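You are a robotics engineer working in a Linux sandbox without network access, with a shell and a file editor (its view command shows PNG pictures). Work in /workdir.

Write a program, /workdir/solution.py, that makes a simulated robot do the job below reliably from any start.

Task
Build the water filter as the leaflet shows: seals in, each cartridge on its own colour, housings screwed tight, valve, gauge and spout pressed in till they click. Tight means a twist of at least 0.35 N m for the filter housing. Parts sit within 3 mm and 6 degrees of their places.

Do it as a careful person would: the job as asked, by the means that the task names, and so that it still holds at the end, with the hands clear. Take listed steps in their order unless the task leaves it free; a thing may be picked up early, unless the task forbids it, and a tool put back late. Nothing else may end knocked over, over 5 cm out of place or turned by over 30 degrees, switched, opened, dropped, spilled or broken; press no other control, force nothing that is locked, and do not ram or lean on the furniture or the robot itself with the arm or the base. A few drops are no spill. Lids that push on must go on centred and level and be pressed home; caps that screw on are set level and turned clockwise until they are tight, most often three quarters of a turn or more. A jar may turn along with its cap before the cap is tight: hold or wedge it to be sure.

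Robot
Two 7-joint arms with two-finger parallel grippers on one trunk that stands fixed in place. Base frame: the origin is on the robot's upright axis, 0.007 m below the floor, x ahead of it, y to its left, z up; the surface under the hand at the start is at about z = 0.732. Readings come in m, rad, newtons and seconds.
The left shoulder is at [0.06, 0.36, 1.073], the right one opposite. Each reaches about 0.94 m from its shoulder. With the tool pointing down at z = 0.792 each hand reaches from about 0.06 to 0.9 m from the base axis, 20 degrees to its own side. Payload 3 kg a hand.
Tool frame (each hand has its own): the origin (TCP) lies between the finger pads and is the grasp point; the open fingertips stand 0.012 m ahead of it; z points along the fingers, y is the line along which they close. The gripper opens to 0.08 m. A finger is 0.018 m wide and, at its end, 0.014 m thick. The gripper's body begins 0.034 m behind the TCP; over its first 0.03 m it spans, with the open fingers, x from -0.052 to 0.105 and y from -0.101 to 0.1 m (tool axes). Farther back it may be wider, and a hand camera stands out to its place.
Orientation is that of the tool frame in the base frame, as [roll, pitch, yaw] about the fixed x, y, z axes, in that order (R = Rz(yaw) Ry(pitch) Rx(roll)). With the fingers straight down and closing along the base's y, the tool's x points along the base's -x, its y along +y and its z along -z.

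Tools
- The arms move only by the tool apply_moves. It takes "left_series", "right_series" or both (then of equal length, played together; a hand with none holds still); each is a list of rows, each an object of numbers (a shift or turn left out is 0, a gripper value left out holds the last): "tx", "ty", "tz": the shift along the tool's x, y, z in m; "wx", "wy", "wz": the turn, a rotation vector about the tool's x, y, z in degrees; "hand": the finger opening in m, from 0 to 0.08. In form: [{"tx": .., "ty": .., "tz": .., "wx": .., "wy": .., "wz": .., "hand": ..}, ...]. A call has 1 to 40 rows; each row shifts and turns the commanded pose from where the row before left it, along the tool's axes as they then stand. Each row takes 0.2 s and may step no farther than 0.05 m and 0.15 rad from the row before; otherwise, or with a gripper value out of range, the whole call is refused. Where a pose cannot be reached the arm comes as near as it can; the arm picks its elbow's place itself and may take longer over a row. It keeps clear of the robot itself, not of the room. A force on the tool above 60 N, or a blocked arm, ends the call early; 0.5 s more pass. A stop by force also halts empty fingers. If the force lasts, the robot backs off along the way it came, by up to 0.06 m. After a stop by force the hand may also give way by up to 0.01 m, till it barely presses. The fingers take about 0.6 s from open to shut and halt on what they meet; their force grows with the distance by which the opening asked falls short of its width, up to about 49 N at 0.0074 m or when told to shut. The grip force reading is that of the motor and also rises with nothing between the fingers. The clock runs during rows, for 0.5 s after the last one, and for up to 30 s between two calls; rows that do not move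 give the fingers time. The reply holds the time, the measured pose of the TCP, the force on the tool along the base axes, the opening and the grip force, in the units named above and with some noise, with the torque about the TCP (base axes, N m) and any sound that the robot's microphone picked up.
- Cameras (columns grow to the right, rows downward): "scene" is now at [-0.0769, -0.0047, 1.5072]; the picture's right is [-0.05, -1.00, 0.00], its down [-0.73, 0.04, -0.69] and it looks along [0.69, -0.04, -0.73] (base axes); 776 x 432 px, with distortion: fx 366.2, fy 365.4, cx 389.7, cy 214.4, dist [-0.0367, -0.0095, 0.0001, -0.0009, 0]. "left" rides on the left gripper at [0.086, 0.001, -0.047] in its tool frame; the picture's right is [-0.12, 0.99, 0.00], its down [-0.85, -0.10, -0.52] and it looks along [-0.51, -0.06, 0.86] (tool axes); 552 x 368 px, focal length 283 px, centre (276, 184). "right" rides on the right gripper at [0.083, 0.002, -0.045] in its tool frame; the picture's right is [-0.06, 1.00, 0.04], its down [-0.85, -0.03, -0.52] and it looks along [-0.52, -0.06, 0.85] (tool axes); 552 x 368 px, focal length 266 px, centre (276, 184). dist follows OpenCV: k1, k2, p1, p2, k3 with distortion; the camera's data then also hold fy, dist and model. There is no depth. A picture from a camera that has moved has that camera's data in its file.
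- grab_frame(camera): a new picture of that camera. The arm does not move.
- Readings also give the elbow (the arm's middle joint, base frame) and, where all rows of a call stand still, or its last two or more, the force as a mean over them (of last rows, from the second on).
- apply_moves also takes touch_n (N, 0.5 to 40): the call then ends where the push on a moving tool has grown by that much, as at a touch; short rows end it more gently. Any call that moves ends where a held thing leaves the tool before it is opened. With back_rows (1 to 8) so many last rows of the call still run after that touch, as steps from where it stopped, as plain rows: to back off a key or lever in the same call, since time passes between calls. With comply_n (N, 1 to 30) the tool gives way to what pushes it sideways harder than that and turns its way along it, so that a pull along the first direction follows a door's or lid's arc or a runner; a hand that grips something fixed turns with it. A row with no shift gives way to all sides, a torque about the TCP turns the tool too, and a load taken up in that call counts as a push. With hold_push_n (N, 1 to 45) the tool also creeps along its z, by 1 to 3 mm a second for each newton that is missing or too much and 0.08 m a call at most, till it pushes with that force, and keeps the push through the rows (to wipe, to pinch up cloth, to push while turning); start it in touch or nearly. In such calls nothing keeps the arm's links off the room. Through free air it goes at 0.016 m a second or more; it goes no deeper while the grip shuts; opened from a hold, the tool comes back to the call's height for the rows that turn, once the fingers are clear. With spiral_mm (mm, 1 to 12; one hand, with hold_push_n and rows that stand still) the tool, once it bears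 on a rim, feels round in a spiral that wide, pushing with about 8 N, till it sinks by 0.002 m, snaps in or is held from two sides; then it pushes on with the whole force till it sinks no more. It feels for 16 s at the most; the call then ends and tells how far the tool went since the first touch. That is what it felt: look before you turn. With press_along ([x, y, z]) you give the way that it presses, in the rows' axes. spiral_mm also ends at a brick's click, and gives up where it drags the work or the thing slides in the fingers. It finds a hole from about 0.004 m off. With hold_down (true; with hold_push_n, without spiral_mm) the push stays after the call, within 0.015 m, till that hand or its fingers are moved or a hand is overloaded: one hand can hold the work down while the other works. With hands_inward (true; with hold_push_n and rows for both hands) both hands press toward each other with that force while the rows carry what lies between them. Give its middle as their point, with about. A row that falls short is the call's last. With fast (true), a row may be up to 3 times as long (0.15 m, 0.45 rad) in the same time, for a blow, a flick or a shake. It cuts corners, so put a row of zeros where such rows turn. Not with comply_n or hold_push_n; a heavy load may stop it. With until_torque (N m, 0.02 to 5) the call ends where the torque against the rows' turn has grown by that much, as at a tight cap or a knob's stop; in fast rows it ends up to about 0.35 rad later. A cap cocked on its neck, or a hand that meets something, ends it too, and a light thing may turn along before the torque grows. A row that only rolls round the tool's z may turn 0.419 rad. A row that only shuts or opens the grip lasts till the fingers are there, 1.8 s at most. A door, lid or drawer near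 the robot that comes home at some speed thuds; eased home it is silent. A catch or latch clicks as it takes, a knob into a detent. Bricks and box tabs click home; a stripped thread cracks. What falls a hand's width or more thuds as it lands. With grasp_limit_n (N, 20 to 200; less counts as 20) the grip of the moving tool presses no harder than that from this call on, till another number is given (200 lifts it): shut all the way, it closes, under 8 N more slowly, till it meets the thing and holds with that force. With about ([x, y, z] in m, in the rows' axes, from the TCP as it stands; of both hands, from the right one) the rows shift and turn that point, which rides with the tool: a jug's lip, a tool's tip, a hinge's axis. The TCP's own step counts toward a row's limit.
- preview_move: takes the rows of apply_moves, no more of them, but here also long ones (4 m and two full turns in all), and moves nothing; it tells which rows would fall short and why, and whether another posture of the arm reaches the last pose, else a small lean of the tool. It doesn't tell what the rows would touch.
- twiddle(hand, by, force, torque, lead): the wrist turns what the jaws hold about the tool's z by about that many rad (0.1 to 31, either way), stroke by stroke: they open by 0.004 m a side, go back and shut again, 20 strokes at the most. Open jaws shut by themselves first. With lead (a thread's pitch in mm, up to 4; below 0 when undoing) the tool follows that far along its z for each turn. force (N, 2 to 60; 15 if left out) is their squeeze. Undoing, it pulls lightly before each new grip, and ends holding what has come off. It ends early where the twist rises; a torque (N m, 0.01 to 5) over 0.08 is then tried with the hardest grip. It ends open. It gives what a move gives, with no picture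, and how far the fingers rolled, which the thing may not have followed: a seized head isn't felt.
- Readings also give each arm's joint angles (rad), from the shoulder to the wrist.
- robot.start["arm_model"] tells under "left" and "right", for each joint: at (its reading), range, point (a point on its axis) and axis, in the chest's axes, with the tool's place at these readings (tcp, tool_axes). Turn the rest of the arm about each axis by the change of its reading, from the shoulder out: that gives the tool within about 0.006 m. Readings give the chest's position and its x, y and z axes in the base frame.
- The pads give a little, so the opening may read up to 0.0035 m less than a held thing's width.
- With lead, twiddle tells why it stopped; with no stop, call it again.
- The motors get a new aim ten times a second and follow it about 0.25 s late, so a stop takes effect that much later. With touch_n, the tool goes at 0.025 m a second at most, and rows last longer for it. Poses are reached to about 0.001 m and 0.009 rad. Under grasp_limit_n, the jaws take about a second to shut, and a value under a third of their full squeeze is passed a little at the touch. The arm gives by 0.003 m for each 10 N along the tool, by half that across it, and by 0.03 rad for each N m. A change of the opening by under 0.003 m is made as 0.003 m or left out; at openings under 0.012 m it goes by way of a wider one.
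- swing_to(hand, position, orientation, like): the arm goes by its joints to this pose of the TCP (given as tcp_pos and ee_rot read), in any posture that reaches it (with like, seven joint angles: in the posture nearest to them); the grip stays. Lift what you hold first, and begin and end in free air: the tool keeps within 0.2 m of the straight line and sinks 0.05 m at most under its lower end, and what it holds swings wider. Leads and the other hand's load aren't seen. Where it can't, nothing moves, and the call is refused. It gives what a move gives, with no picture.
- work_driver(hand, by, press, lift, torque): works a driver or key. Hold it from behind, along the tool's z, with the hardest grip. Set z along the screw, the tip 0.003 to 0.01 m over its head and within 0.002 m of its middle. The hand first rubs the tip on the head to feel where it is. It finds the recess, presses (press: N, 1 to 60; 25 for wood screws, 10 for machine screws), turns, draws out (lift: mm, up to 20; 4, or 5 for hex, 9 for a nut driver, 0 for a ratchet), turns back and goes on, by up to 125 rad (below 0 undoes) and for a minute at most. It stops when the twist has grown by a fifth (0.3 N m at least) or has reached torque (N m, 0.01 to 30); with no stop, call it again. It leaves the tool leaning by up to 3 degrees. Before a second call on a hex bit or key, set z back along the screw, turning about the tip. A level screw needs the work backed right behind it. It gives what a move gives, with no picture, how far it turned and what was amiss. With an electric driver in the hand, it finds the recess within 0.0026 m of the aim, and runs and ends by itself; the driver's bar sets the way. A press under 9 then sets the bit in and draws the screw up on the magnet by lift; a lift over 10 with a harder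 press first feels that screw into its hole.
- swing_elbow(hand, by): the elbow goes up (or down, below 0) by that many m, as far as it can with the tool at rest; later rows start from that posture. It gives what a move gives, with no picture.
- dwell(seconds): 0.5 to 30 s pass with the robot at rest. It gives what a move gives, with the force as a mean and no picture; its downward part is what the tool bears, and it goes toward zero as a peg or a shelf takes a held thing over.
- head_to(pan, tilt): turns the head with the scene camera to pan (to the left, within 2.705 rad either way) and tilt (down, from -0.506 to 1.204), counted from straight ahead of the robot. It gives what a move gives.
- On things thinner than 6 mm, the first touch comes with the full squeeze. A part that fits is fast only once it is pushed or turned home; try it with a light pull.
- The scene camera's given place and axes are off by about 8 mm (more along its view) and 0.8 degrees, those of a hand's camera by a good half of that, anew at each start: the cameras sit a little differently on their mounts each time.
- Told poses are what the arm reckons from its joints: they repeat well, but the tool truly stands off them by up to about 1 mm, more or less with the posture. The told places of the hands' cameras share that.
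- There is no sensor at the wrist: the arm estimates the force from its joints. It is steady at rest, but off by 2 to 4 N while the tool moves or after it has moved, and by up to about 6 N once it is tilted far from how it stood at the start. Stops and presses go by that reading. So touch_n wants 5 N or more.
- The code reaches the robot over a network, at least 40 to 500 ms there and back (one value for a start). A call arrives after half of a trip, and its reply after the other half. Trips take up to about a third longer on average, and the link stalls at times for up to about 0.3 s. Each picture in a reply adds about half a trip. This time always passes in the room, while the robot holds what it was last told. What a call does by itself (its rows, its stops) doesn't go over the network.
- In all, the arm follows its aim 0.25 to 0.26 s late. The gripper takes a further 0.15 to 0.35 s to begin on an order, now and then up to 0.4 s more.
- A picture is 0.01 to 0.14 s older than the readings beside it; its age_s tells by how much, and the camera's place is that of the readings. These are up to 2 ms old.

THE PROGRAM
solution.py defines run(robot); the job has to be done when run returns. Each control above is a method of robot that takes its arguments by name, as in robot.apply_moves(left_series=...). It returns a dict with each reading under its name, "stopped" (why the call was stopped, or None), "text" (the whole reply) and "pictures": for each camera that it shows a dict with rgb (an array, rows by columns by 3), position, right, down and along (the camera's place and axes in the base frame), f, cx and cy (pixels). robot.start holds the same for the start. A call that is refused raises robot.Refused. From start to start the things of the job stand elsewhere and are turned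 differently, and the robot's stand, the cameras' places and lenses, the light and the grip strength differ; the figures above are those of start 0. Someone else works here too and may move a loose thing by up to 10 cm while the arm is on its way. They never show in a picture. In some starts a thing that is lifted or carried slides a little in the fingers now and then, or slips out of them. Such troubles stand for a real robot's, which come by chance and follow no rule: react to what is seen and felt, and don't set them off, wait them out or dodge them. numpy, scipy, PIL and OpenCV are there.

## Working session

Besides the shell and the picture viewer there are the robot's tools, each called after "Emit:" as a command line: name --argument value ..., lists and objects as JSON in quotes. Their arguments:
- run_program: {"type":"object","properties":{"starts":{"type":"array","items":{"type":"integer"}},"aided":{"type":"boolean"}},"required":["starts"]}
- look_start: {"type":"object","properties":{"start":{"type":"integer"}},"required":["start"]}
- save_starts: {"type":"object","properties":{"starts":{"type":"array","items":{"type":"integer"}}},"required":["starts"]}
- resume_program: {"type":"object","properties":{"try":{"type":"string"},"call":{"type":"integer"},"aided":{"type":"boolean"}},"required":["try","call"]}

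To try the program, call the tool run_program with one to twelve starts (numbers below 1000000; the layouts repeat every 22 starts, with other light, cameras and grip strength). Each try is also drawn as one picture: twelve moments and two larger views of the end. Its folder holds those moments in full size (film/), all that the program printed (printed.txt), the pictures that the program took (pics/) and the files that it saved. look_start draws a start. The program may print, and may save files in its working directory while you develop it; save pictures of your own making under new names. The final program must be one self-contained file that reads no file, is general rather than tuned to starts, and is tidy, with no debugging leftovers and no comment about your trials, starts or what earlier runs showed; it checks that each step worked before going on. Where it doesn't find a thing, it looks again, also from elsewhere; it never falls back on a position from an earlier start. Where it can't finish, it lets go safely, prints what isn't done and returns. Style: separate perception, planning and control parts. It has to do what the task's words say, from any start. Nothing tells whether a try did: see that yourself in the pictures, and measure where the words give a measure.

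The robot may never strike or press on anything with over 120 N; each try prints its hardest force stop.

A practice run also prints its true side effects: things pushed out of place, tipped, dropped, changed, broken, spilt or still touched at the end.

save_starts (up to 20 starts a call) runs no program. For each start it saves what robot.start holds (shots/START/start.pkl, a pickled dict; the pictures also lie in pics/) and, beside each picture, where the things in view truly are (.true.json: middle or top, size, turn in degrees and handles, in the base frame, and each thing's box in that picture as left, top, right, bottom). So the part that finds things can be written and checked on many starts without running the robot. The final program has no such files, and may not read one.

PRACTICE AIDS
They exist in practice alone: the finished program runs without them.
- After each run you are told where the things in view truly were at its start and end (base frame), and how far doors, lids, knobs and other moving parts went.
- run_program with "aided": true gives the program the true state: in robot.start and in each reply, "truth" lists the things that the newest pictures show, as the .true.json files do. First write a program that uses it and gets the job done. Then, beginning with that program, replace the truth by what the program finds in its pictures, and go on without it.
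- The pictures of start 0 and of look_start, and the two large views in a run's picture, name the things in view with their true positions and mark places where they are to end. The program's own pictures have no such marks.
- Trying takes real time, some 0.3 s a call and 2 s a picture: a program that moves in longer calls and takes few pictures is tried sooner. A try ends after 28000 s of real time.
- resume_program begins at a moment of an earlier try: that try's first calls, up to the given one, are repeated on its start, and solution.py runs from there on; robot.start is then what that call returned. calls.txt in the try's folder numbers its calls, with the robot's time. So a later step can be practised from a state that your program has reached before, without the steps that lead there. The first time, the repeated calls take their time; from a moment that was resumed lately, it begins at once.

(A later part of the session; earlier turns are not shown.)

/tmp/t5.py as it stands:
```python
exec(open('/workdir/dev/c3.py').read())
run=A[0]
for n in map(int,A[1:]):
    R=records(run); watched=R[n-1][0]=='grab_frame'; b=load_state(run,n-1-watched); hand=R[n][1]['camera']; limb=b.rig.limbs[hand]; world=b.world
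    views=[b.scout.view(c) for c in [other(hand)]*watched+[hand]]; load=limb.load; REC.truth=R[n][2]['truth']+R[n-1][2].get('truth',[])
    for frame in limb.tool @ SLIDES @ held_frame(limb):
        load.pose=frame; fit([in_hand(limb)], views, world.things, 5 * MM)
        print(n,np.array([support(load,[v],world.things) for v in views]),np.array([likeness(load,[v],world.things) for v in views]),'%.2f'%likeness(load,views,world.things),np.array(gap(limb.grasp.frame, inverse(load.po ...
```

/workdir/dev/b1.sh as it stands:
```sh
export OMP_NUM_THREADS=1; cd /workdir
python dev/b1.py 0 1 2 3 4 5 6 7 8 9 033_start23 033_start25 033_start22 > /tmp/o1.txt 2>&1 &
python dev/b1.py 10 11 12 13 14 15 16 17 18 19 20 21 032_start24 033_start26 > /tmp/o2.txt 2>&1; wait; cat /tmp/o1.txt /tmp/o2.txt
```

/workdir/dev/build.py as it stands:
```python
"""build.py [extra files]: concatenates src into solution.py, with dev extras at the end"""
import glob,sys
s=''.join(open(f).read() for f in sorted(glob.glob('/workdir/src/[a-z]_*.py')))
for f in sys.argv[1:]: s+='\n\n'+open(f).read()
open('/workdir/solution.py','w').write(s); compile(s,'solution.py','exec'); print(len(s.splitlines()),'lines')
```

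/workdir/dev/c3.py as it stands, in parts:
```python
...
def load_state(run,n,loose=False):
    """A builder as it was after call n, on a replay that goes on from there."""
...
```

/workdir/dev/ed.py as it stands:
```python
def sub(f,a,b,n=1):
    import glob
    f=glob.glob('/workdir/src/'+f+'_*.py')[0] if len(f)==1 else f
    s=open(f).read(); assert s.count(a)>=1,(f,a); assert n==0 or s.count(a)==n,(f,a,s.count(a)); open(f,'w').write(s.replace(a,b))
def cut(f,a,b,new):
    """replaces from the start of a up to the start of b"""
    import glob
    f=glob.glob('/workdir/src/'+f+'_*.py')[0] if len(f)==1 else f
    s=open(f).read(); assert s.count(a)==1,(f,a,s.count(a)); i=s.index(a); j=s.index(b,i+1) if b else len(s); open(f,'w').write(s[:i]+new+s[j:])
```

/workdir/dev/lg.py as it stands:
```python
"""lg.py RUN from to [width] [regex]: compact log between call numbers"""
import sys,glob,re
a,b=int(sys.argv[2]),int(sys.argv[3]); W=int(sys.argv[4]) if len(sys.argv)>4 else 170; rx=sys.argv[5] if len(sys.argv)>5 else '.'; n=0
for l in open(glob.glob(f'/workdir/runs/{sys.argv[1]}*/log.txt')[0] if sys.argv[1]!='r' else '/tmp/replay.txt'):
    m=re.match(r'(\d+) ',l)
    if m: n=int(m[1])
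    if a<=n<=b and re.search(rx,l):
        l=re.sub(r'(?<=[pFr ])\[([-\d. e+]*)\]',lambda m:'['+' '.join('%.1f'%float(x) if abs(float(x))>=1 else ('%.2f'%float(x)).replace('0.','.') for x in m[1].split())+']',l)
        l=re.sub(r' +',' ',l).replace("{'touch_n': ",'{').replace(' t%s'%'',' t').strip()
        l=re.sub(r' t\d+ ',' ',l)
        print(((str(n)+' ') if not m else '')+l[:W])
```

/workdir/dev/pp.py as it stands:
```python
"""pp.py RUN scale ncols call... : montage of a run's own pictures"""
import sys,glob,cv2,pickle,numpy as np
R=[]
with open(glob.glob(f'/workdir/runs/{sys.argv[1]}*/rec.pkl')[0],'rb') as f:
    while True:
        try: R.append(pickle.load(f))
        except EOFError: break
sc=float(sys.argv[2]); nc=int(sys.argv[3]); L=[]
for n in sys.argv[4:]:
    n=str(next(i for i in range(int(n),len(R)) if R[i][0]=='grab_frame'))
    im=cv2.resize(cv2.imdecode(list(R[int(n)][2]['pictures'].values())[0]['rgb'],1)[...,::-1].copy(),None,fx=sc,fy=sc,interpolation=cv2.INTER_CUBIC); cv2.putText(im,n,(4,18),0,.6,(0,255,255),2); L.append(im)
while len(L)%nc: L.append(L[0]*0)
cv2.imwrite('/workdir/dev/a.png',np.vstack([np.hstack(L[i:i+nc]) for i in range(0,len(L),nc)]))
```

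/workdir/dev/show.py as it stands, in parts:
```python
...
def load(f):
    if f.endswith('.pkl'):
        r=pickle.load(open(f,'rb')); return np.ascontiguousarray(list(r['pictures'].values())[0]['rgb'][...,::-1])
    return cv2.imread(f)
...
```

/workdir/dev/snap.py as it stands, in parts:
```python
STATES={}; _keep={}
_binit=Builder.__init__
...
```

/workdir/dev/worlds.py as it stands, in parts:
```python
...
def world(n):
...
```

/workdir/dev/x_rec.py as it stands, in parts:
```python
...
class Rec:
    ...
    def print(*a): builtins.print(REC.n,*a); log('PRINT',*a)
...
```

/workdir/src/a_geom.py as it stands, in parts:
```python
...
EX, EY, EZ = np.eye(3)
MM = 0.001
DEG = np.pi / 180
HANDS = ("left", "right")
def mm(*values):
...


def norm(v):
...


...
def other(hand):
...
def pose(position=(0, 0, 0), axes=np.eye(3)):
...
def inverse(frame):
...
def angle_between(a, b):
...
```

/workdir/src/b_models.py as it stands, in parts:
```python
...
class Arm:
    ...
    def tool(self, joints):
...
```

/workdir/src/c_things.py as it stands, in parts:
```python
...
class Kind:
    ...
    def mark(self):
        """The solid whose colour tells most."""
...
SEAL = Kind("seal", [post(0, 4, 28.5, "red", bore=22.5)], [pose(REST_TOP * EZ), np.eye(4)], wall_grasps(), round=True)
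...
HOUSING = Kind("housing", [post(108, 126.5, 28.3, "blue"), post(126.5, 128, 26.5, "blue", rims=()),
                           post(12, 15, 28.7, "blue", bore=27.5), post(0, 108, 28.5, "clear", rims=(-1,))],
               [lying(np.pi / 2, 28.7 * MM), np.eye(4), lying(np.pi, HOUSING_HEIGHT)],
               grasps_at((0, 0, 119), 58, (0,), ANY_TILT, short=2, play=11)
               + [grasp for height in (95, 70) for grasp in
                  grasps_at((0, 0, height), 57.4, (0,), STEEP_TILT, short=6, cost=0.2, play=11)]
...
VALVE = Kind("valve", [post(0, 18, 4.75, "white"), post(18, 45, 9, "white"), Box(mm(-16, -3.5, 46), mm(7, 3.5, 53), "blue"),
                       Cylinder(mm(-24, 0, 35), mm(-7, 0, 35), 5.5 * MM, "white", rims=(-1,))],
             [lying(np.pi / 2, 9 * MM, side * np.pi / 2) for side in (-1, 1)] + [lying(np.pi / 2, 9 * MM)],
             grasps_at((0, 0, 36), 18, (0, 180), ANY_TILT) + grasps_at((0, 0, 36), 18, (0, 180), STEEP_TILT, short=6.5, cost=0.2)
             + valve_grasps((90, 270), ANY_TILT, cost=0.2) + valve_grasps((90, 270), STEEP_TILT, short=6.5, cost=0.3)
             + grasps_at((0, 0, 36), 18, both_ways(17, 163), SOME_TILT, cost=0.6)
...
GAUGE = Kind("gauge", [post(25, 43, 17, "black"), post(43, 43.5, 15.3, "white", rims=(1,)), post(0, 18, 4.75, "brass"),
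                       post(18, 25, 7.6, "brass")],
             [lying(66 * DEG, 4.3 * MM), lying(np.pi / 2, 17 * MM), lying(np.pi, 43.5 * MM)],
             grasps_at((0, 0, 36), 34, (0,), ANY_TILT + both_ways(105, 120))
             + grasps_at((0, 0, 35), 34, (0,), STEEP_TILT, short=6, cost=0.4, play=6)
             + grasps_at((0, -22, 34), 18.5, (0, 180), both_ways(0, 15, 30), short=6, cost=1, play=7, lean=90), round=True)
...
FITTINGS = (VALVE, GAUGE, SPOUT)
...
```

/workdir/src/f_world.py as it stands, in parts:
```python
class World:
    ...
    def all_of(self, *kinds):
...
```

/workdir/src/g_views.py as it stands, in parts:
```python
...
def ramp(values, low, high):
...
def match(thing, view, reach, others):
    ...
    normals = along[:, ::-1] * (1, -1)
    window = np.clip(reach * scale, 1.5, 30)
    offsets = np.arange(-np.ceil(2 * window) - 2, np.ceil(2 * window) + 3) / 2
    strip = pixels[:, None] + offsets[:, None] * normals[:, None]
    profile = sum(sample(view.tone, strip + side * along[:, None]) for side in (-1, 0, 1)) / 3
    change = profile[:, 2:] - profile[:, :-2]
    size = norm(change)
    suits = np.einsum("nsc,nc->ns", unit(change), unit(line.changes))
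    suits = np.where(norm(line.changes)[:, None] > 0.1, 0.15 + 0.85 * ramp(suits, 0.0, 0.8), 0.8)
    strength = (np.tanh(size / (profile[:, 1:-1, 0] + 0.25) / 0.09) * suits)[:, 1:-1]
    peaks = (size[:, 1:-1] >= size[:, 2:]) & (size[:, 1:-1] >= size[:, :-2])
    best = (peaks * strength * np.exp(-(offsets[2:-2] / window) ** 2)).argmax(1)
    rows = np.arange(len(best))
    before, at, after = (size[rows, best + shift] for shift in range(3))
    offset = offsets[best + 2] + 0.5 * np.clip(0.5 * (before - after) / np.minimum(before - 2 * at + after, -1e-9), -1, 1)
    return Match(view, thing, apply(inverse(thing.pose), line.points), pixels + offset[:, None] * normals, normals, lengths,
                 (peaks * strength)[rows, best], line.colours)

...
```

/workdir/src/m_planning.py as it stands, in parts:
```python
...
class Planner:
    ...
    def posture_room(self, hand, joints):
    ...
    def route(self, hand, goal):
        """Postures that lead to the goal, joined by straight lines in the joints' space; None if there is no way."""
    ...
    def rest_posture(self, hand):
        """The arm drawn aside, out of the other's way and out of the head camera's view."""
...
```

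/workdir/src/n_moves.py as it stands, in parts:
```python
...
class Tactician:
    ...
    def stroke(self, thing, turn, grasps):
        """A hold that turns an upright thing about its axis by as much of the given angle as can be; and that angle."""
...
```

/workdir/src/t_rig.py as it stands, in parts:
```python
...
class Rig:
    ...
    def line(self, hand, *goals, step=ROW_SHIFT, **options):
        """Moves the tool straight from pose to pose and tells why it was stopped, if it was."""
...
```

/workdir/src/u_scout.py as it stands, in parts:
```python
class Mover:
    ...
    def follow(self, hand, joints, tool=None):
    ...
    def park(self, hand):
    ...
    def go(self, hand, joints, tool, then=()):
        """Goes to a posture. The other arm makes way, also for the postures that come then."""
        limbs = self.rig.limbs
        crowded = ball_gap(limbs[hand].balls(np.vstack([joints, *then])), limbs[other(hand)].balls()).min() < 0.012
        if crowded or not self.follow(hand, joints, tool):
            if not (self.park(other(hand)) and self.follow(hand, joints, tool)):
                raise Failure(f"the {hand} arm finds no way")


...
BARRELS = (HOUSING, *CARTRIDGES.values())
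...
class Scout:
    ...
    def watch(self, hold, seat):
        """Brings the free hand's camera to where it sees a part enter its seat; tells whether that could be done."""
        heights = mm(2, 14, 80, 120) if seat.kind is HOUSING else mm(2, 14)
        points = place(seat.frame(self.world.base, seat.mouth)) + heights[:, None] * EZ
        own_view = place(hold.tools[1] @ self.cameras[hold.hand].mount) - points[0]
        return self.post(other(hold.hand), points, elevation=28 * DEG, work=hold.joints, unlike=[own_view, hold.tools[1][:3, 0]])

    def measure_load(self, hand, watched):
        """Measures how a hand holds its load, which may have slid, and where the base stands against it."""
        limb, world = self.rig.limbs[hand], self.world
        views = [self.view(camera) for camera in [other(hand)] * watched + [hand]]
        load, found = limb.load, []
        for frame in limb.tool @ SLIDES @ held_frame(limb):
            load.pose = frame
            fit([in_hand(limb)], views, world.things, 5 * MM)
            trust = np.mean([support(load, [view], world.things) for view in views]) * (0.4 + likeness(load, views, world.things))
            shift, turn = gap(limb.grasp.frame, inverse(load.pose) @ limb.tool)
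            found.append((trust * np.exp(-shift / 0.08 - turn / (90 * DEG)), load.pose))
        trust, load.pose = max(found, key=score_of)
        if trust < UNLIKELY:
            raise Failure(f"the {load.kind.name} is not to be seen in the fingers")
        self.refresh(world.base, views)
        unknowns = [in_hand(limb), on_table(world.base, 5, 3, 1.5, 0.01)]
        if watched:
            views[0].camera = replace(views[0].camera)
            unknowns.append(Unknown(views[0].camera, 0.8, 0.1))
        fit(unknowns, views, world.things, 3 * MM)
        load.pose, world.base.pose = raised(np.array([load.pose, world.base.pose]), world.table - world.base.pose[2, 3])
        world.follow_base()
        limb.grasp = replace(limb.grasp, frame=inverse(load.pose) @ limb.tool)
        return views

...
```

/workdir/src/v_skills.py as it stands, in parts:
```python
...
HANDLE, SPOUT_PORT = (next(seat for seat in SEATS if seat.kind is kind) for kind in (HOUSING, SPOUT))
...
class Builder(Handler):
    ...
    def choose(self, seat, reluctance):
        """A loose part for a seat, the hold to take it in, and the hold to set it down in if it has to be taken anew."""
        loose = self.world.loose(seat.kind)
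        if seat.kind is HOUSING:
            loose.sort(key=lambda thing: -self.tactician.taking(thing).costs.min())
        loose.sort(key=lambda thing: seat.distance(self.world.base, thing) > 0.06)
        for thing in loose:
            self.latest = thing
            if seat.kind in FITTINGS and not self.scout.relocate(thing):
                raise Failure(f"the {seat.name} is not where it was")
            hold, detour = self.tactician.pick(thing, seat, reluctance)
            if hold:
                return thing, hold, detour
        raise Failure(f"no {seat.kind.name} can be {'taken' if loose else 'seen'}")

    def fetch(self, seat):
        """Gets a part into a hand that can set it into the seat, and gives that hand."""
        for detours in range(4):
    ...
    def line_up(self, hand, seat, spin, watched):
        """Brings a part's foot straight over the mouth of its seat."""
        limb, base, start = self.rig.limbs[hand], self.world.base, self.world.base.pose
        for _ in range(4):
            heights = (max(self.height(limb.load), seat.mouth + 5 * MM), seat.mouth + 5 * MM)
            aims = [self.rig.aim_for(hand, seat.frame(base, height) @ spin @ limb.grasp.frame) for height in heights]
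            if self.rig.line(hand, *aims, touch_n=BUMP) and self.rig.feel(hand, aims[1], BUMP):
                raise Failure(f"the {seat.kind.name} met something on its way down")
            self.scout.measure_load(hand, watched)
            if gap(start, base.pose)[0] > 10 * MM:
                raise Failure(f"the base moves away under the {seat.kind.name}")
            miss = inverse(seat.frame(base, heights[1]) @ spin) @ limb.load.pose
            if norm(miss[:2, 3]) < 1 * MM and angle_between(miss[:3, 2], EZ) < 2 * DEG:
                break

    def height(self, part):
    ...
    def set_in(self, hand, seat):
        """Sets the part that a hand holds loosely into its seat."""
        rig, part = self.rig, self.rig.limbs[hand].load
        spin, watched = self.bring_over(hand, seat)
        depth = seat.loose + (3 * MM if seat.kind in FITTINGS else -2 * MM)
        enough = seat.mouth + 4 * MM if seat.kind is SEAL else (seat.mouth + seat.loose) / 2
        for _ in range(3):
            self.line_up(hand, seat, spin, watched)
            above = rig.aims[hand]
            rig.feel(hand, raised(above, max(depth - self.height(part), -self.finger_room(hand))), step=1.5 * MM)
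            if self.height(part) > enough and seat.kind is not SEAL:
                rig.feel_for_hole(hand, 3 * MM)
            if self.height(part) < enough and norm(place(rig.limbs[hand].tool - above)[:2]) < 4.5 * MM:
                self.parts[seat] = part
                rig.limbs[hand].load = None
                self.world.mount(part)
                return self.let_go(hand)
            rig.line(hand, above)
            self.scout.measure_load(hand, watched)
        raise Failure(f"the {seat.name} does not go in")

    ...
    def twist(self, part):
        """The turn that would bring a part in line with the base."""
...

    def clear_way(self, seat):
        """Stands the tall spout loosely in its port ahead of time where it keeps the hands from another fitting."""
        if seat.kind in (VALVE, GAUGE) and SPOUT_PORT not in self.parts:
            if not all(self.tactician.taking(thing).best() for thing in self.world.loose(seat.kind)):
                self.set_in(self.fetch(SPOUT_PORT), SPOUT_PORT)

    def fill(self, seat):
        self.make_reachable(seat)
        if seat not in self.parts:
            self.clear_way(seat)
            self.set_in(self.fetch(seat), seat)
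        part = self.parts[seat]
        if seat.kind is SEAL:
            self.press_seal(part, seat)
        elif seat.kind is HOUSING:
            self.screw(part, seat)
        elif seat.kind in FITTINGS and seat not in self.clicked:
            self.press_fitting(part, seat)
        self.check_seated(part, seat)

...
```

```bash
cd /workdir/dev; cat > /tmp/e.py <<'E'
import sys; sys.path.insert(0,'/workdir/dev')
from ed import *
cut('v','    def clear_way(self, seat):','    def fill(self, seat):','')
sub('v','''            self.clear_way(seat)
''','')
sub('v','''        """A loose part for a seat, the hold to take it in, and the hold to set it down in if it has to be taken anew."""
''','''        """A loose part for a seat, the hold to take it in, and the hold to set it down in if it has to be taken anew.

        Where the tall spout keeps the hands from another fitting, it is stood loosely in its port ahead of time.
        """
''')
sub('v','''                return thing, hold, detour
''','''                return thing, hold, detour
        if loose and seat.kind in (VALVE, GAUGE) and SPOUT_PORT not in self.parts:
            self.set_in(self.fetch(SPOUT_PORT), SPOUT_PORT)
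            return self.choose(seat, reluctance)
''')
sub('v','''        """Brings a part's foot straight over the mouth of its seat."""
        limb, base, start = self.rig.limbs[hand], self.world.base, self.world.base.pose
        for _ in range(4):
''','''        """Brings a part's foot straight over the mouth of its seat. A seal, being limp, may hang as it does."""
        limb, base, start = self.rig.limbs[hand], self.world.base, self.world.base.pose
        for _ in range(4):
            spin = pose(axes=(inverse(base.pose) @ limb.load.pose)[:3, :3]) if seat.kind is SEAL else spin
''')
sub('v','''and angle_between(miss[:3, 2], EZ) < 2 * DEG:
                break''','''and (seat.kind is SEAL or angle_between(miss[:3, 2], EZ) < 2 * DEG):
                break''')
sub('v','''        depth = seat.loose + (3 * MM if seat.kind in FITTINGS else -2 * MM)
        enough = seat.mouth + 4 * MM if seat.kind is SEAL else (seat.mouth + seat.loose) / 2
''','''        depth = seat.loose + (3 * MM if seat.kind in FITTINGS else -8 * MM)
        enough = seat.clear if seat.kind is SEAL else (seat.mouth + seat.loose) / 2
''')
sub('v','''            if self.height(part) > enough and seat.kind is not SEAL:''','''            if self.height(part) > enough:''')
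sub('u','''found.append((trust * np.exp(-shift / 0.08 - turn / (90 * DEG)), load.pose))''','''found.append(((trust + 0.15) * np.exp(-shift / 0.05 - turn / (90 * DEG)) - 0.15, load.pose))''')
sub('u','''if seat.kind is HOUSING else mm(2, 14)''','''if seat.kind in BARRELS else mm(2, 14)''')
sub('u','''            if not (self.park(other(hand)) and self.follow(hand, joints, tool)):
''','''            aside = self.park(other(hand)) or self.park(hand) and self.park(other(hand))
            if not (aside and self.follow(hand, joints, tool)):
''')
sub('g','''    suits = np.where(norm(line.changes)[:, None] > 0.1, 0.15 + 0.85 * ramp(suits, 0.0, 0.8), 0.8)
''','''    shady = 0.5 if thing.kind.mark.colour == "white" else 0.15
    suits = np.where(norm(line.changes)[:, None] > 0.1, shady + (1 - shady) * ramp(suits, 0.0, 0.8), 0.8)
''')
E
python /tmp/e.py; cat > /tmp/t.py <<'E'
exec(open('/workdir/dev/c3.py').read())
b=load_state('037_start5',788); w=b.world; P=b.planner
g=w.all_of(GAUGE)[0]; hold,ang=b.tactician.stroke(g,b.twist(g),GAUGE.grasps); print(hold.hand,hold.cost)
for h in HANDS: print(h,P.posture_room(h,P.limbs[h].joints[None]), P.route(h,P.rest_posture(h)) is not None, P.limbs[h].tool[:3,3])
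print(P.posture_room('left',hold.joints), P.route('left',hold.joints[0]))
P.limbs['right'].joints=P.rest_posture('right'); print(P.posture_room('left',hold.joints),P.route('left',hold.joints[0]))
E
OMP_NUM_THREADS=1 python /tmp/t.py;  OMP_NUM_THREADS=1 python /tmp/t5.py 037_start5 248
```

```text
left 4.029447347656876
left [0.04] True [0.72 0.12 0.94]
right [0.04] False [0.54 0.14 0.87]
[-0.07 -0.09 -0.09 -0.09 -0.09] [array([ 0.12,  0.44,  0.22,  2.12,  0.46,  0.6 , -1.81])]
[0.04 0.   0.   0.   0.04] [array([ 0.12,  0.32,  0.22,  2.12,  0.46,  0.6 , -1.81]), array([ 0.12,  0.44,  0.22,  2.12,  0.46,  0.6 , -1.81])]
248 [0.3  0.29] [0.03 0.14] 0.13 [1.02 0.34] TE [ 0.3   0.92 -0.46] yaw -99.0 tilt 0
248 [0.23 0.26] [0.07 0.15] 0.14 [2.74 1.29] TE [0.68 1.15 1.63] yaw -99.0 tilt 0
248 [0.16 0.29] [0.05 0.14] 0.13 [4.09 1.89] TE [ 0.32  0.98 -4.11] yaw -99.0 tilt 0
248 [0.37 0.26] [0.08 0.16] 0.15 [9.67 0.98] TE [0.18 0.77 8.97] yaw -99.0 tilt 0
248 [0.15 0.29] [0.05 0.14] 0.14 [4.02 1.69] TE [ 0.47  1.05 -4.21] yaw -99.0 tilt 0
248 [0.27 0.24] [0.07 0.17] 0.15 [20.08  0.86] TE [ 0.05  0.64 19.38] yaw -99.0 tilt 0
248 [0.23 0.15] [0.06 0.07] 0.07 [ 6.2  12.93] TE [-5.1   0.1   4.42] yaw -99.0 tilt 0
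248 [0.3 0.3] [0.03 0.14] 0.13 [0.8  0.65] TE [ 0.45  1.01 -0.41] yaw -99.0 tilt 0
248 [0.09 0.16] [0.28 0.22] 0.22 [4.65 9.58] TE [8.28 2.56 3.36] yaw -99.0 tilt 0
248 [0.08 0.2 ] [0.4  0.27] 0.29 [17.91 24.61] TE [ 8.96  6.03 12.93] yaw -99.0 tilt 0
```

```bash
cd /workdir; bash dev/b1.sh 2>&1 | cut -c1-200
```

```text
0 t16 2 black 0.90; spout 0.23
1 t17 2 black 0.67
2 t18 2 black 0.69; housi 0.24
3 t17 2 black 0.79; spout 0.25
4 t19 2 black 0.67; gauge 0.22
5 t19 2 black 0.67; housi 0.23; spout 0.24
6 t17 2 black 0.77; MISSING housing; spout 0.19
7 t17 2 black 0.86
8 t18 2 black 0.82
9 t18 2 black 0.75; spout 0.20
033_start23 t25 2 black 0.73
033_start25 t27 2 black 0.75; spout 0.22
033_start22 t27 2 black 0.82; spout 0.19
10 t18 2 black 0.77
11 t18 2 black 0.61; spout 0.23
12 t19 2 black 0.64; spout 0.19
13 t21 2 black 0.83; housi 0.22; spout 0.23
14 t17 2 white 0.23; black 0.53
15 t17 2 black 0.75
16 t17 2 black 0.76
17 t18 1 black 0.80; spout 0.24
18 t22 2 black 0.61; housi 0.24; housi 0.21; gauge 0.19; spout 0.17
19 t17 2 black 0.61; spout 0.21
20 t17 1 black 0.81
21 t16 2 black 0.83; housi 0.22
032_start24 t29 2 black 0.76
033_start26 t31 2 black 0.78; spout 0.21
```

```bash
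cd /workdir; python dev/build.py dev/x_rec.py; (for i in $(seq 1 40); do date; free -m | head -2 | tail -1; ps aux --sort=-%cpu | grep robot_link | grep -v grep | cut -c1-60; sleep 120; done) > /tmp/ps.log 2>&1 &
```

```text
2696 lines
```

Emit:
run_program --starts '[6,8,10,13,19,31]' --aided true

```text
start 6: the program ran to its end; ended at 2262 s after 1087 calls; force stops 0; side effects: none; picture: runs/038_start6/film.png
truly, at the start (base frame, m): filter base middle [0.626, -0.111, 0.743], turned -108.0 degrees; red seal middle [0.776, -0.044, 0.734], turned -35.0 degrees; white sediment cartridge middle [0.697, 0.056, 0.768], turned 111.0 degrees; red seal middle [0.747, -0.122, 0.734], turned -28.0 degrees; black carbon cartridge middle [0.44, 0.007, 0.768], turned -37.0 degrees; red seal middle [0.716, -0.204, 0.734], turned 145.0 degrees; orange mineral cartridge middle [0.554, 0.138, 0.768], turned -153.0 degrees; filter housing middle [0.393, -0.31, 0.746], turned -90.0 degrees; filter housing middle [0.455, -0.171, 0.746], turned 5.0 degrees; filter housing middle [0.583, -0.555, 0.746], turned -104.0 degrees; inlet valve middle [0.658, -0.32, 0.726], turned -95.0 degrees; pressure gauge middle [0.562, -0.318, 0.731], turned -73.0 degrees; swan neck spout middle [0.745, -0.441, 0.801], turned -94.0 degrees; cardamom cup middle [0.673, 0.175, 0.735], turned -42.0 degrees; fittings block middle [0.677, -0.406, 0.729], turned -94.0 degrees; seal rest middle [0.744, -0.126, 0.725], turned -112.0 degrees
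truly, at the end (base frame, m): filter base middle [0.625, -0.108, 0.743], turned -108.0 degrees; white sediment cartridge middle [0.673, -0.033, 0.796], turned 102.0 degrees; red seal middle [0.647, -0.116, 0.748], turned 24.0 degrees; black carbon cartridge middle [0.646, -0.115, 0.796], turned -72.0 degrees; orange mineral cartridge middle [0.62, -0.196, 0.796], turned 168.0 degrees; filter housing middle [0.646, -0.115, 0.814], turned 52.0 degrees; filter housing middle [0.674, -0.034, 0.814], turned -58.0 degrees; filter housing middle [0.619, -0.197, 0.814], turned 179.0 degrees; inlet valve middle [0.622, 0.022, 0.772], turned -108.0 degrees; pressure gauge middle [0.597, -0.053, 0.768], turned -108.0 degrees; swan neck spout middle [0.626, -0.253, 0.726], turned 54.0 degrees
271 housing over the black cartridge: the fingers met something on their way to the housing
710 spout: the spout is not where it was
772 spout: no spout can be taken
825 spout: no spout can be taken
883 spout: no spout can be seen
941 spout: no spout can be taken
988 spout: the spout is not where it was
1040 spout: the spout is not where it was
1086 spout: the spout is not where it was
1086 Stopped: the spout could not be fitted.
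1087 Not done: spout.
1087 real 2546 cpu 470

start 8: the program ran to its end; ended at 1760 s after 915 calls; force stops 0; side effects: none; picture: runs/038_start8/film.png
truly, at the start (base frame, m): filter base middle [0.721, -0.171, 0.756], turned 88.0 degrees; red seal middle [0.615, -0.236, 0.747], turned -155.0 degrees; white sediment cartridge middle [0.875, -0.104, 0.781], turned -63.0 degrees; red seal middle [0.582, -0.152, 0.747], turned -7.0 degrees; black carbon cartridge middle [0.928, -0.347, 0.781], turned 39.0 degrees; red seal middle [0.557, -0.063, 0.747], turned 177.0 degrees; orange mineral cartridge middle [0.586, -0.333, 0.781], turned 5.0 degrees; filter housing middle [0.786, 0.037, 0.759], turned 97.0 degrees; filter housing middle [0.688, 0.281, 0.759], turned -58.0 degrees; filter housing middle [0.42, 0.146, 0.759], turned -94.0 degrees; inlet valve middle [0.635, 0.067, 0.739], turned -72.0 degrees; pressure gauge middle [0.503, 0.24, 0.744], turned -105.0 degrees; swan neck spout middle [0.577, 0.154, 0.814], turned 102.0 degrees; leaflet middle [0.42, -0.178, 0.864], turned 95.0 degrees; fittings block middle [0.651, 0.138, 0.742], turned 102.0 degrees; turmeric cup middle [0.575, -0.428, 0.748], turned 14.0 degrees
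truly, at the end (base frame, m): filter base middle [0.72, -0.166, 0.756], turned 87.0 degrees; red seal middle [0.702, -0.079, 0.761], turned 167.0 degrees; white sediment cartridge middle [0.693, -0.25, 0.809], turned 114.0 degrees; black carbon cartridge middle [0.697, -0.164, 0.809], turned 167.0 degrees; orange mineral cartridge middle [0.701, -0.078, 0.809], turned 37.0 degrees; filter housing middle [0.693, -0.25, 0.827], turned -158.0 degrees; filter housing middle [0.702, -0.078, 0.827], turned -126.0 degrees; filter housing middle [0.698, -0.164, 0.827], turned 117.0 degrees; inlet valve middle [0.757, -0.29, 0.786], turned 87.0 degrees; pressure gauge middle [0.761, -0.211, 0.781], turned 86.0 degrees; swan neck spout middle [0.771, -0.025, 0.837], turned 87.0 degrees; leaflet middle [0.425, -0.701, 0.864], turned 89.0 degrees
111 seal at the orange spigot: the fingers met something on their way to the seal
356 housing over the white cartridge: the housing slipped out of the fingers
491 housing over the orange cartridge: the housing slipped out of the fingers
915 The water filter is built.
915 real 2100 cpu 323

start 10: the program ran to its end; ended at 1342 s after 700 calls; force stops 0; side effects: none; picture: runs/038_start10/film.png
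truly, at the start (base frame, m): filter base middle [0.588, 0.013, 0.742], turned -14.0 degrees; red seal middle [0.77, 0.212, 0.733], turned -155.0 degrees; white sediment cartridge middle [0.536, 0.223, 0.767], turned 165.0 degrees; red seal middle [0.773, 0.124, 0.733], turned -152.0 degrees; black carbon cartridge middle [0.858, -0.146, 0.767], turned 41.0 degrees; red seal middle [0.786, 0.039, 0.733], turned -11.0 degrees; orange mineral cartridge middle [0.7, 0.267, 0.767], turned 149.0 degrees; filter housing middle [0.776, -0.13, 0.746], turned -9.0 degrees; filter housing middle [0.949, -0.208, 0.746], turned -105.0 degrees; filter housing middle [0.697, 0.155, 0.781], turned 175.0 degrees; inlet valve middle [0.715, -0.235, 0.725], turned 165.0 degrees; pressure gauge middle [0.65, -0.158, 0.734], turned -25.0 degrees; swan neck spout middle [0.834, -0.305, 0.8], turned -74.0 degrees; cardamom cup middle [0.619, 0.353, 0.734], turned 11.0 degrees; dried ginger cup middle [0.54, 0.469, 0.734], turned 172.0 degrees; mustard seed cup middle [0.64, 0.432, 0.734], turned -87.0 degrees
truly, at the end (base frame, m): filter base middle [0.583, 0.011, 0.742], turned -12.0 degrees; white sediment cartridge middle [0.504, 0.052, 0.795], turned 144.0 degrees; black carbon cartridge middle [0.588, 0.033, 0.795], turned 174.0 degrees; orange mineral cartridge middle [0.672, 0.015, 0.795], turned 127.0 degrees; filter housing middle [0.588, 0.033, 0.813], turned -161.0 degrees; filter housing middle [0.672, 0.015, 0.813], turned -169.0 degrees; filter housing middle [0.504, 0.051, 0.813], turned 159.0 degrees; inlet valve middle [0.454, -0.005, 0.772], turned -12.0 degrees; pressure gauge middle [0.532, -0.022, 0.767], turned -12.0 degrees; swan neck spout middle [0.713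, -0.062, 0.823], turned -13.0 degrees
366 housing over the orange cartridge: no housing can be seen
665 spout: the spout stands askew
700 The water filter is built.
700 real 1673 cpu 214

start 13: the program ran to its end; ended at 1470 s after 544 calls; force stops 0; side effects: none; picture: runs/038_start13/film.png
truly, at the start (base frame, m): filter base middle [0.788, -0.051, 0.758], turned 121.0 degrees; red seal middle [0.702, -0.176, 0.749], turned 32.0 degrees; white sediment cartridge middle [0.92, 0.098, 0.783], turned 178.0 degrees; red seal middle [0.658, -0.099, 0.749], turned -119.0 degrees; black carbon cartridge middle [0.944, -0.162, 0.783], turned -109.0 degrees; red seal middle [0.624, -0.02, 0.749], turned -168.0 degrees; orange mineral cartridge middle [0.737, -0.262, 0.783], turned 31.0 degrees; filter housing middle [0.895, 0.183, 0.762], turned 78.0 degrees; filter housing middle [0.695, 0.107, 0.762], turned 120.0 degrees; filter housing middle [0.581, 0.076, 0.797], turned 16.0 degrees; inlet valve middle [0.661, 0.323, 0.741], turned -148.0 degrees; pressure gauge middle [0.747, 0.28, 0.746], turned 151.0 degrees; swan neck spout middle [0.571, 0.248, 0.816], turned 94.0 degrees; leaflet middle [0.541, -0.246, 0.866], turned 106.0 degrees; seal rest middle [0.66, -0.098, 0.74], turned 117.0 degrees; fittings block middle [0.643, 0.222, 0.744], turned 94.0 degrees
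truly, at the end (base frame, m): filter base middle [0.79, -0.05, 0.758], turned 121.0 degrees; red seal middle [0.816, -0.136, 0.763], turned 180.0 degrees; white sediment cartridge middle [0.92, 0.098, 0.783], turned 178.0 degrees; black carbon cartridge middle [0.771, -0.062, 0.811], turned -9.0 degrees; red seal middle [0.727, 0.012, 0.763], turned 77.0 degrees; orange mineral cartridge middle [0.737, -0.262, 0.783], turned 31.0 degrees; filter housing middle [0.895, 0.183, 0.762], turned 78.0 degrees; filter housing middle [0.695, 0.107, 0.762], turned 120.0 degrees; filter housing middle [0.581, 0.076, 0.797], turned 16.0 degrees; inlet valve middle [0.661, 0.323, 0.741], turned -148.0 degrees; pressure gauge middle [0.747, 0.28, 0.746], turned 151.0 degrees; swan neck spout middle [0.571, 0.248, 0.816], turned 94.0 degrees
192 white cartridge: the white cartridge is not where it was
241 white cartridge: the white cartridge is not where it was
291 white cartridge: the white cartridge is not where it was
341 white cartridge: the white cartridge is not where it was
392 white cartridge: the white cartridge is not where it was
442 white cartridge: the white cartridge is not where it was
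492 white cartridge: the white cartridge is not where it was
542 white cartridge: the white cartridge is not where it was
542 Stopped: the white cartridge could not be fitted.
544 Not done: white cartridge, orange cartridge, housing over the black cartridge, housing over the white cartridge, housing over the orange cartridge, valve, gauge, spout.
544 real 1509 cpu 425

start 19: the program did not end by itself; ended at 774 s after 408 calls; force stops 0; side effects: none; picture: runs/038_start19/film.png
truly, at the start (base frame, m): filter base middle [0.758, -0.08, 0.744], turned 118.0 degrees; red seal middle [0.617, -0.175, 0.735], turned 22.0 degrees; white sediment cartridge middle [0.764, -0.267, 0.769], turned 164.0 degrees; red seal middle [0.602, -0.101, 0.735], turned 7.0 degrees; black carbon cartridge middle [0.878, 0.036, 0.769], turned 151.0 degrees; red seal middle [0.583, -0.01, 0.735], turned -153.0 degrees; orange mineral cartridge middle [0.68, -0.3, 0.769], turned -179.0 degrees; filter housing middle [0.688, 0.13, 0.747], turned 107.0 degrees; filter housing middle [0.927, 0.124, 0.747], turned -92.0 degrees; filter housing middle [0.527, 0.352, 0.747], turned 106.0 degrees; inlet valve middle [0.861, 0.223, 0.727], turned -118.0 degrees; pressure gauge middle [0.57, 0.107, 0.732], turned 18.0 degrees; swan neck spout middle [0.547, 0.245, 0.802], turned 95.0 degrees; leaflet middle [0.465, -0.153, 0.852], turned 99.0 degrees; fittings block middle [0.62, 0.22, 0.73], turned 95.0 degrees; seal rest middle [0.601, -0.096, 0.726], turned 103.0 degrees
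truly, at the end (base frame, m): filter base middle [0.761, -0.078, 0.744], turned 118.0 degrees; red seal middle [0.783, -0.165, 0.749], turned -80.0 degrees; white sediment cartridge middle [0.782, -0.165, 0.797], turned -177.0 degrees; red seal middle [0.742, -0.089, 0.749], turned 131.0 degrees; black carbon cartridge middle [0.742, -0.089, 0.797], turned 129.0 degrees; red seal middle [0.702, -0.012, 0.749], turned 118.0 degrees; orange mineral cartridge middle [0.7, -0.013, 0.797], turned -146.0 degrees; filter housing middle [0.701, -0.013, 0.821], turned -16.0 degrees; filter housing middle [0.742, -0.089, 0.815], turned -33.0 degrees; filter housing middle [0.783, -0.164, 0.815], turned 53.0 degrees; inlet valve middle [0.861, 0.223, 0.727], turned -118.0 degrees; pressure gauge middle [0.57, 0.107, 0.732], turned 18.0 degrees; swan neck spout middle [0.547, 0.245, 0.802], turned 95.0 degrees; seal rest middle [0.607, -0.094, 0.726], turned 102.0 degrees; cardamom cup middle [0.851, -0.304, 0.736], turned -105.0 degrees; chilli cup middle [0.807, -0.368, 0.736], turned 128.0 degrees

start 31: the program ran to its end; ended at 1582 s after 760 calls; force stops 0; side effects: none; picture: runs/038_start31/film.png
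truly, at the start (base frame, m): filter base middle [0.715, -0.171, 0.757], turned 97.0 degrees; red seal middle [0.571, -0.238, 0.748], turned -23.0 degrees; white sediment cartridge middle [0.861, -0.27, 0.782], turned 172.0 degrees; red seal middle [0.584, -0.15, 0.748], turned -170.0 degrees; black carbon cartridge middle [0.781, -0.403, 0.782], turned 16.0 degrees; red seal middle [0.585, -0.065, 0.748], turned 6.0 degrees; orange mineral cartridge middle [0.571, -0.345, 0.782], turned 117.0 degrees; filter housing middle [0.812, 0.122, 0.76], turned 159.0 degrees; filter housing middle [0.573, 0.03, 0.76], turned 124.0 degrees; filter housing middle [0.682, 0.316, 0.76], turned -131.0 degrees; inlet valve middle [0.414, 0.137, 0.739], turned 16.0 degrees; pressure gauge middle [0.669, 0.056, 0.744], turned 101.0 degrees; swan neck spout middle [0.493, 0.165, 0.814], turned 93.0 degrees; seal rest middle [0.58, -0.154, 0.739], turned 85.0 degrees; leaflet middle [0.389, -0.16, 0.864], turned 90.0 degrees; turmeric cup middle [0.559, -0.467, 0.749], turned 19.0 degrees
truly, at the end (base frame, m): filter base middle [0.779, -0.181, 0.757], turned -33.0 degrees; white sediment cartridge middle [0.719, -0.115, 0.81], turned -161.0 degrees; black carbon cartridge middle [0.791, -0.162, 0.81], turned -91.0 degrees; orange mineral cartridge middle [0.862, -0.209, 0.81], turned 12.0 degrees; filter housing middle [0.863, -0.21, 0.828], turned 165.0 degrees; filter housing middle [0.719, -0.115, 0.828], turned 41.0 degrees; filter housing middle [0.791, -0.163, 0.828], turned -97.0 degrees; inlet valve middle [0.652, -0.15, 0.786], turned -34.0 degrees; pressure gauge middle [0.719, -0.194, 0.782], turned -33.0 degrees; swan neck spout middle [0.874, -0.296, 0.838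], turned -33.0 degrees; leaflet middle [0.389, -0.722, 0.864], turned 93.0 degrees
207 orange cartridge: the orange cartridge slipped out of the fingers
760 The water filter is built.
760 real 2089 cpu 275
```

```bash
cd /workdir; grep -A1 UTC /tmp/ps.log | grep Mem | awk '{printf "%s ", $3}'; sed -n 1,200p /tmp/ps.log | awk '/agent/{printf "%d ",$6/1000} /UTC/{print ""}'; tail -3 runs/038_start19/log.txt | cut -c1-200; cat runs/038_start19/printed.txt; python dev/lg.py 038_start13 186 245 200 'white|PRINT|pic'
```

```text
356 2781 2492 1917 2197 2056 2227 2240 2153 3321 1867 1906 2625 2099 1555 1272 1177 1203 900 597 599 577 349 

436 471 452 449 450 456 4 3 4 3 4 3 4 3 4 3 4 3 
343 334 433 419 532 422 4 3 4 3 4 3 4 3 4 3 4 3 
290 266 334 343 289 334 4 3 4 3 4 3 4 3 4 3 4 3 
461 290 340 343 289 335 4 3 4 3 4 3 4 3 4 3 4 3 
351 344 340 343 335 316 4 3 4 3 4 3 4 3 4 3 4 3 
336 401 301 468 323 326 3 2 3 2 3 2 3 2 3 2 3 2 
432 336 302 270 292 365 3 2 3 2 3 2 3 2 3 2 3 2 
388 367 302 296 292 328 3 2 3 2 3 2 3 2 3 2 3 2 
309 310 1365 340 259 0 0 0 0 0 0 0 0 0 0 
371 314 291 289 358 0 0 0 0 0 0 0 0 0 0 
370 429 407 l swing  t774 p[700.5 -12.9 934.1] F[ 1.6 -0.1 -0.8] T[ 0.05  0.15 -0.07] w65.9  q[ 0.41  0.75  0.17  1.32 -0.13  1.08  1.35]
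408 pic left
   refresh base moved [ 0.97 -0.62  0.  ] 0.3deg sup 0.73 like 0.92  TE [-0.35  0.51  0.45] yaw 118.0 tilt 0
186 pic right
188 pic right
188 ===== white cartridge
188 pick ['left tilt 42 w39 cost 3.8', None]
192 pic left
192 refresh white cartridge moved [-1.2 .35 .00] 0.0deg sup 0.57 like 0.07 TE [.08 -.66 -.50] yaw 178.0 tilt 0
192 PRINT white cartridge: the white cartridge is not where it was
196 pic right
198 pic right
200 pic right
205 pic left
207 pic left
209 pic left
211 pic left
213 pic left
215 pic left
217 pic left
219 pic left
222 pic right
224 pic right
226 pic right
228 pic right
230 pic right
230 found white cartridge 0.19 [921.2 98.0 783.5]
230 found white cartridge 0.19 [460.8 -518.3 753.0]
234 pic left
236 pic left
238 pic left
238 found white cartridge 0.28 [920.4 98.2 783.5]
238 found white cartridge 0.28 [920.4 98.2 783.5]
238 relocate white cartridge moved [-.82 .25 .00] 0.0deg TE [-.37 -.25 -.50] yaw 178.0 tilt 0
238 ===== white cartridge
238 pick ['left tilt 42 w39 cost 3.6', None]
241 pic left
241 refresh white cartridge moved [-.40 .21 .00] 0.0deg sup 0.56 like 0.07 TE [.03 -.46 -.50] yaw 178.0 tilt 0
241 PRINT white cartridge: the white cartridge is not where it was
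```

```bash
cd /workdir; python dev/pp.py 038_start13 0.7 4 192 234 236 238; python dev/lg.py 038_start6 672 780 210 | grep -v 'swing\|pic '
```

```text
672 refresh spout moved [-1.6 -3.2 -.00] 0.3deg sup 0.41 like 0.60 TE [1.2 3.8 2.5] yaw -94.0 tilt 3
673 r rows2 {8.0} p[746.2 -418.9 848.5] F[1.0 .40 -.40] T[-0.06 0.33 -0.01] w27.3
674 r grip 0 p[746.2 -418.8 848.4] F[1.1 .20 -.70] T[-0.12 0.26 -0.01] w9.1
675 r rows5 p[746.4 -418.9 919.1] F[.60 .90 -2.9] T[-0.2 0.35 0.03] w9.1
681 refresh base moved [-.19 -.34 .00] 0.1deg sup 0.80 like 0.69 TE [-.91 .18 .65] yaw -108.0 tilt 0
681 load slid [-4.5 -1.1 -.81] r[1.3 2.4 1.0] in base [115.6 -39.6 101.1] r[1.4 -2.6 -1.2] sup [.37 .39 .76 .75] d [.20 .19] TE [-.52 2.3 -.30] yaw -108.0 tilt 1 | base 4 0.16 0.65] yaw -108.0 tilt 0
682 r rows3 {12.0} p[545.2 -207.0 893.0] F[-.90 1.5 -.50] T[-0.19 0.15 0.03] w9.1
684 refresh base moved [-.01 .20 .00] 0.0deg sup 0.78 like 0.67 TE [-.73 -.04 .65] yaw -108.0 tilt 0
684 load slid [1.7 -.88 3.1] r[1.2 -1.5 .71] in base [113.2 -40.5 46.1] r[1.3 1.5 -.55] sup [.45 .41 .72 .76] d [.23 .19] TE [-2.0 2.0 3.6] yaw -107.0 tilt 3 | base 8 -0.19 0.65] yaw -108.0 tilt 0
685 r rows2 {12.0} p[545.1 -205.8 896.2] F[.40 -.90 -2.9] T[-0.04 0.14 -0.08] w9.1
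687 refresh base moved [.04 -.25 .00] 0.1deg sup 0.78 like 0.65 TE [-.72 .05 .65] yaw -108.0 tilt 0
687 load slid [-.07 .01 -.09] r[.12 .37 -.00] in base [116.3 -42.8 49.1] r[.14 -.45 -.02] sup [.43 .38 .73 .75] d [.23 .19] TE [-2.2 2.3 3.7] yaw -107.0 tilt 3 | base -0.12 0.65] yaw -108.0 tilt 0
688 r rows2 {12.0} p[544.7 -204.6 896.2] F[-1.0 -.90 -1.7] T[-0.01 0.09 -0.03] w9.1
690 refresh base moved [.42 -.38 .00] 0.1deg sup 0.78 like 0.63 TE [-.92 .27 .65] yaw -108.0 tilt 0
690 load slid [.14 .09 .91] r[-.33 -.43 -.07] in base [113.2 -45.8 48.2] r[-.57 .57 .05] sup [.43 .41 .71 .74] d [.23 .19] TE [-2.0 2.3 5.1] yaw -107.0 tilt 4 | base 8 0.22 0.65] yaw -108.0 tilt 0
691 r rows2 {12.0} p[545.1 -205.7 896.9] F[.70 -.70 -2.1] T[-0.13 0.42 0.01] w9.1
693 refresh base moved [.15 .15 .00] 0.1deg sup 0.78 like 0.62 TE [-.83 .07 .65] yaw -108.0 tilt 0
693 load slid [-.20 -.14 -.59] r[.30 .38 .13] in base [116.3 -42.6 49.6] r[.42 -.51 -.10] sup [.43 .39 .72 .73] d [.23 .19] TE [-2.2 2.3 4.1] yaw -107.0 tilt 3 | base 5 -0.01 0.65] yaw -108.0 tilt 0
694 r rows12 {8.0} p[545.7 -205.7 886.4] F[-.10 .00 -.50] T[-0.14 0.19 0. ] w9.1 ["stopped in row 11 (right hand): F changed by as much as was asked; the commanded pose now lies on the row's line, as far along 
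695 r rows5 {8.0} p[544.8 -205.6 886.3] F[.80 .40 -1.8] T[-0.06 0.37 -0.01] w9.1 ["stopped in row 5 (right hand): F changed by as much as was asked; the commanded pose now lies on the row's line, as far along a
696 r rows3 {'hold_push_n': 8, 'spiral_mm': 3.0} p[545.3 -202.7 886.1] F[-1.5 -.40 4.7] T[-0.24 0.26 0.09] w9.1 ['the right tool went since the first touch: [0.0001, 0.0027, -0.0004]']
697 r rows1 p[544.3 -206.3 893.6] F[-.60 .00 -3.3] T[-0.09 0.33 0.05] w9.1
699 refresh base moved [.21 -.14 .00] 0.2deg sup 0.78 like 0.68 TE [-.85 .12 .65] yaw -108.0 tilt 0
699 load slid [.65 -.43 .80] r[-.30 .92 -.00] in base [118.8 -44.1 45.0] r[-.19 -1.1 .90] sup [.45 .39 .73 .73] d [.23 .19] TE [-1.4 2.8 5.5] yaw -105.0 tilt 2 | base 7 -0.01 0.65] yaw -108.0 tilt 0
700 r rows2 {12.0} p[544.9 -204.8 897.5] F[-.20 .10 -2.4] T[-0.16 0.26 -0.01] w9.1
702 refresh base moved [.10 -.17 .00] 0.1deg sup 0.79 like 0.65 TE [-.77 .16 .65] yaw -108.0 tilt 0
702 load slid [.44 -.75 .91] r[.06 -.20 .74] in base [115.2 -43.1 48.0] r[.08 .07 -.39] sup [.42 .39 .73 .75] d [.23 .19] TE [-2.1 3.0 6.0] yaw -106.0 tilt 3 | base 0.09 0.65] yaw -108.0 tilt 0
703 r rows11 {8.0} p[544.7 -204.6 885.8] F[-.40 .80 -2.3] T[-0.27 0.24 -0.01] w9.1 ["stopped in row 11 (right hand): F changed by as much as was asked; the commanded pose now lies on the row's line, as far alon
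704 r rows1 {8.0} p[544.1 -205.2 885.7] F[.50 .40 -.20] T[-0.22 0.42 0. ] w9.1
705 r grip 17 p[544.1 -205.4 884.9] F[1.3 .90 -1.7] T[-0.34 0.38 0.07] w16.9
706 r rows2 p[544.3 -208.8 944.3] F[1.3 -.70 -2.5] T[-0.14 0.4 -0.05] w16.9
710 refresh base moved [.15 .11 .00] 0.1deg sup 0.72 like 0.73 TE [-.75 -.02 .65] yaw -108.0 tilt 0
710 refresh spout moved [.31 .27 -.14] 0.7deg sup 0.14 like 0.17 [115.6 -43.4 36.2] r[-.18 -.04 -1.6] TE [87.3 -23.0 -106.2] yaw 54.0 tilt 93
710 PRINT spout: the spout is not where it was
743 found base 0.16 [626.3 -108.2 748.0]
743 found base 0.04 [623.1 -74.3 748.0]
743 refresh base moved [.55 -.25 .00] 0.1deg sup 0.75 like 0.70 TE [-1.3 .23 .65] yaw -108.0 tilt 0
743 found leaflet 0.63 [929.6 -174.1 850.3]
743 found leaflet 0.56 [1060.0 394.6 850.3]
743 found block 0.60 [676.5 -405.5 725.6]
743 found rest 0.74 [744.5 -125.8 725.1]
743 found spout 0.08 [954.3 15.6 726.1]
743 found spout 0.00 [740.5 -444.7 797.3]
743 in_seat 0.04 [116.2 -43.5 28.8] r[-2.4 -1.8 53.6] TE [59.2 -28.5 -98.9] yaw 54.0 tilt 93
751 found spout 0.06 [620.2 -310.1 726.1]
751 relocate spout moved [.00 .00 .00] 0.0deg TE [87.0 -23.1 -.10] yaw 54.0 tilt 93
758 found spout 0.05 [665.1 -270.0 726.1]
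758 relocate spout moved [.00 .00 .00] 0.0deg TE [48.0 -12.4 -.10] yaw 54.0 tilt 93
765 found spout 0.15 [633.2 -240.3 726.1]
765 relocate spout moved [-54.8 17.7 .00] 179.2deg TE [-6.4 -10.2 -.06] yaw 54.0 tilt 93
765 ===== spout
772 found spout 0.29 [633.5 -247.1 726.1]
772 found spout 0.06 [653.0 -284.8 726.1]
772 relocate spout moved [.23 -6.8 .00] 3.5deg TE [-6.5 -3.5 -.07] yaw 54.0 tilt 93
772 pick [None, None]
772 PRINT spout: no spout can be taken
```

View /workdir/dev/a.png

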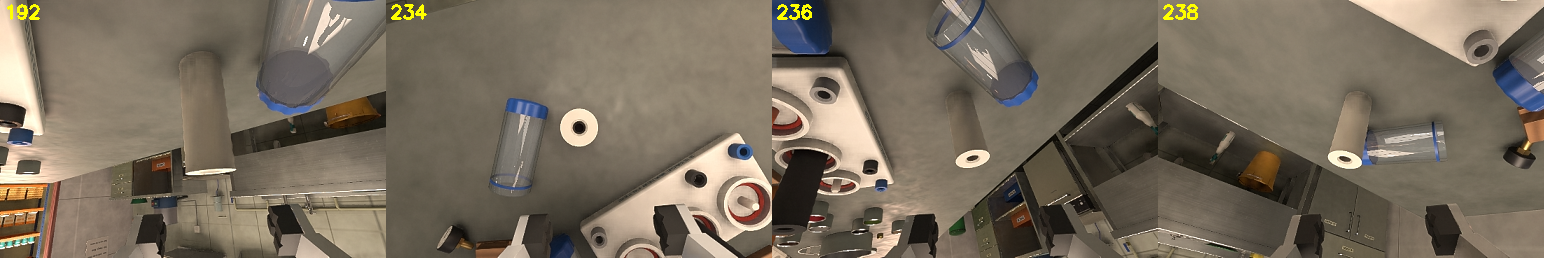

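```bash
cd /workdir/dev; OMP_NUM_THREADS=1 DRAW=681,684,693,702 ONLY=681,684,693,702 SPAN=.07 python b2.py 038_start6
```

```text
038_start6 681 spout rel [ 0.22  2.16 -0.95] load [-0.52  2.32 -0.3 ] [0.37 0.39 0.76 0.75]
038_start6 684 spout rel [-1.35  2.16  2.97] load [-2.03  1.97  3.62] [0.45 0.41 0.72 0.76]
038_start6 693 spout rel [-1.52  2.29  3.49] load [-2.17  2.28  4.14] [0.43 0.39 0.72 0.73]
038_start6 702 spout rel [-1.47  2.93  5.37] load [-2.07  3.02  6.02] [0.42 0.39 0.73 0.75]
spout 4 [2.65 3.12 3.28]
```

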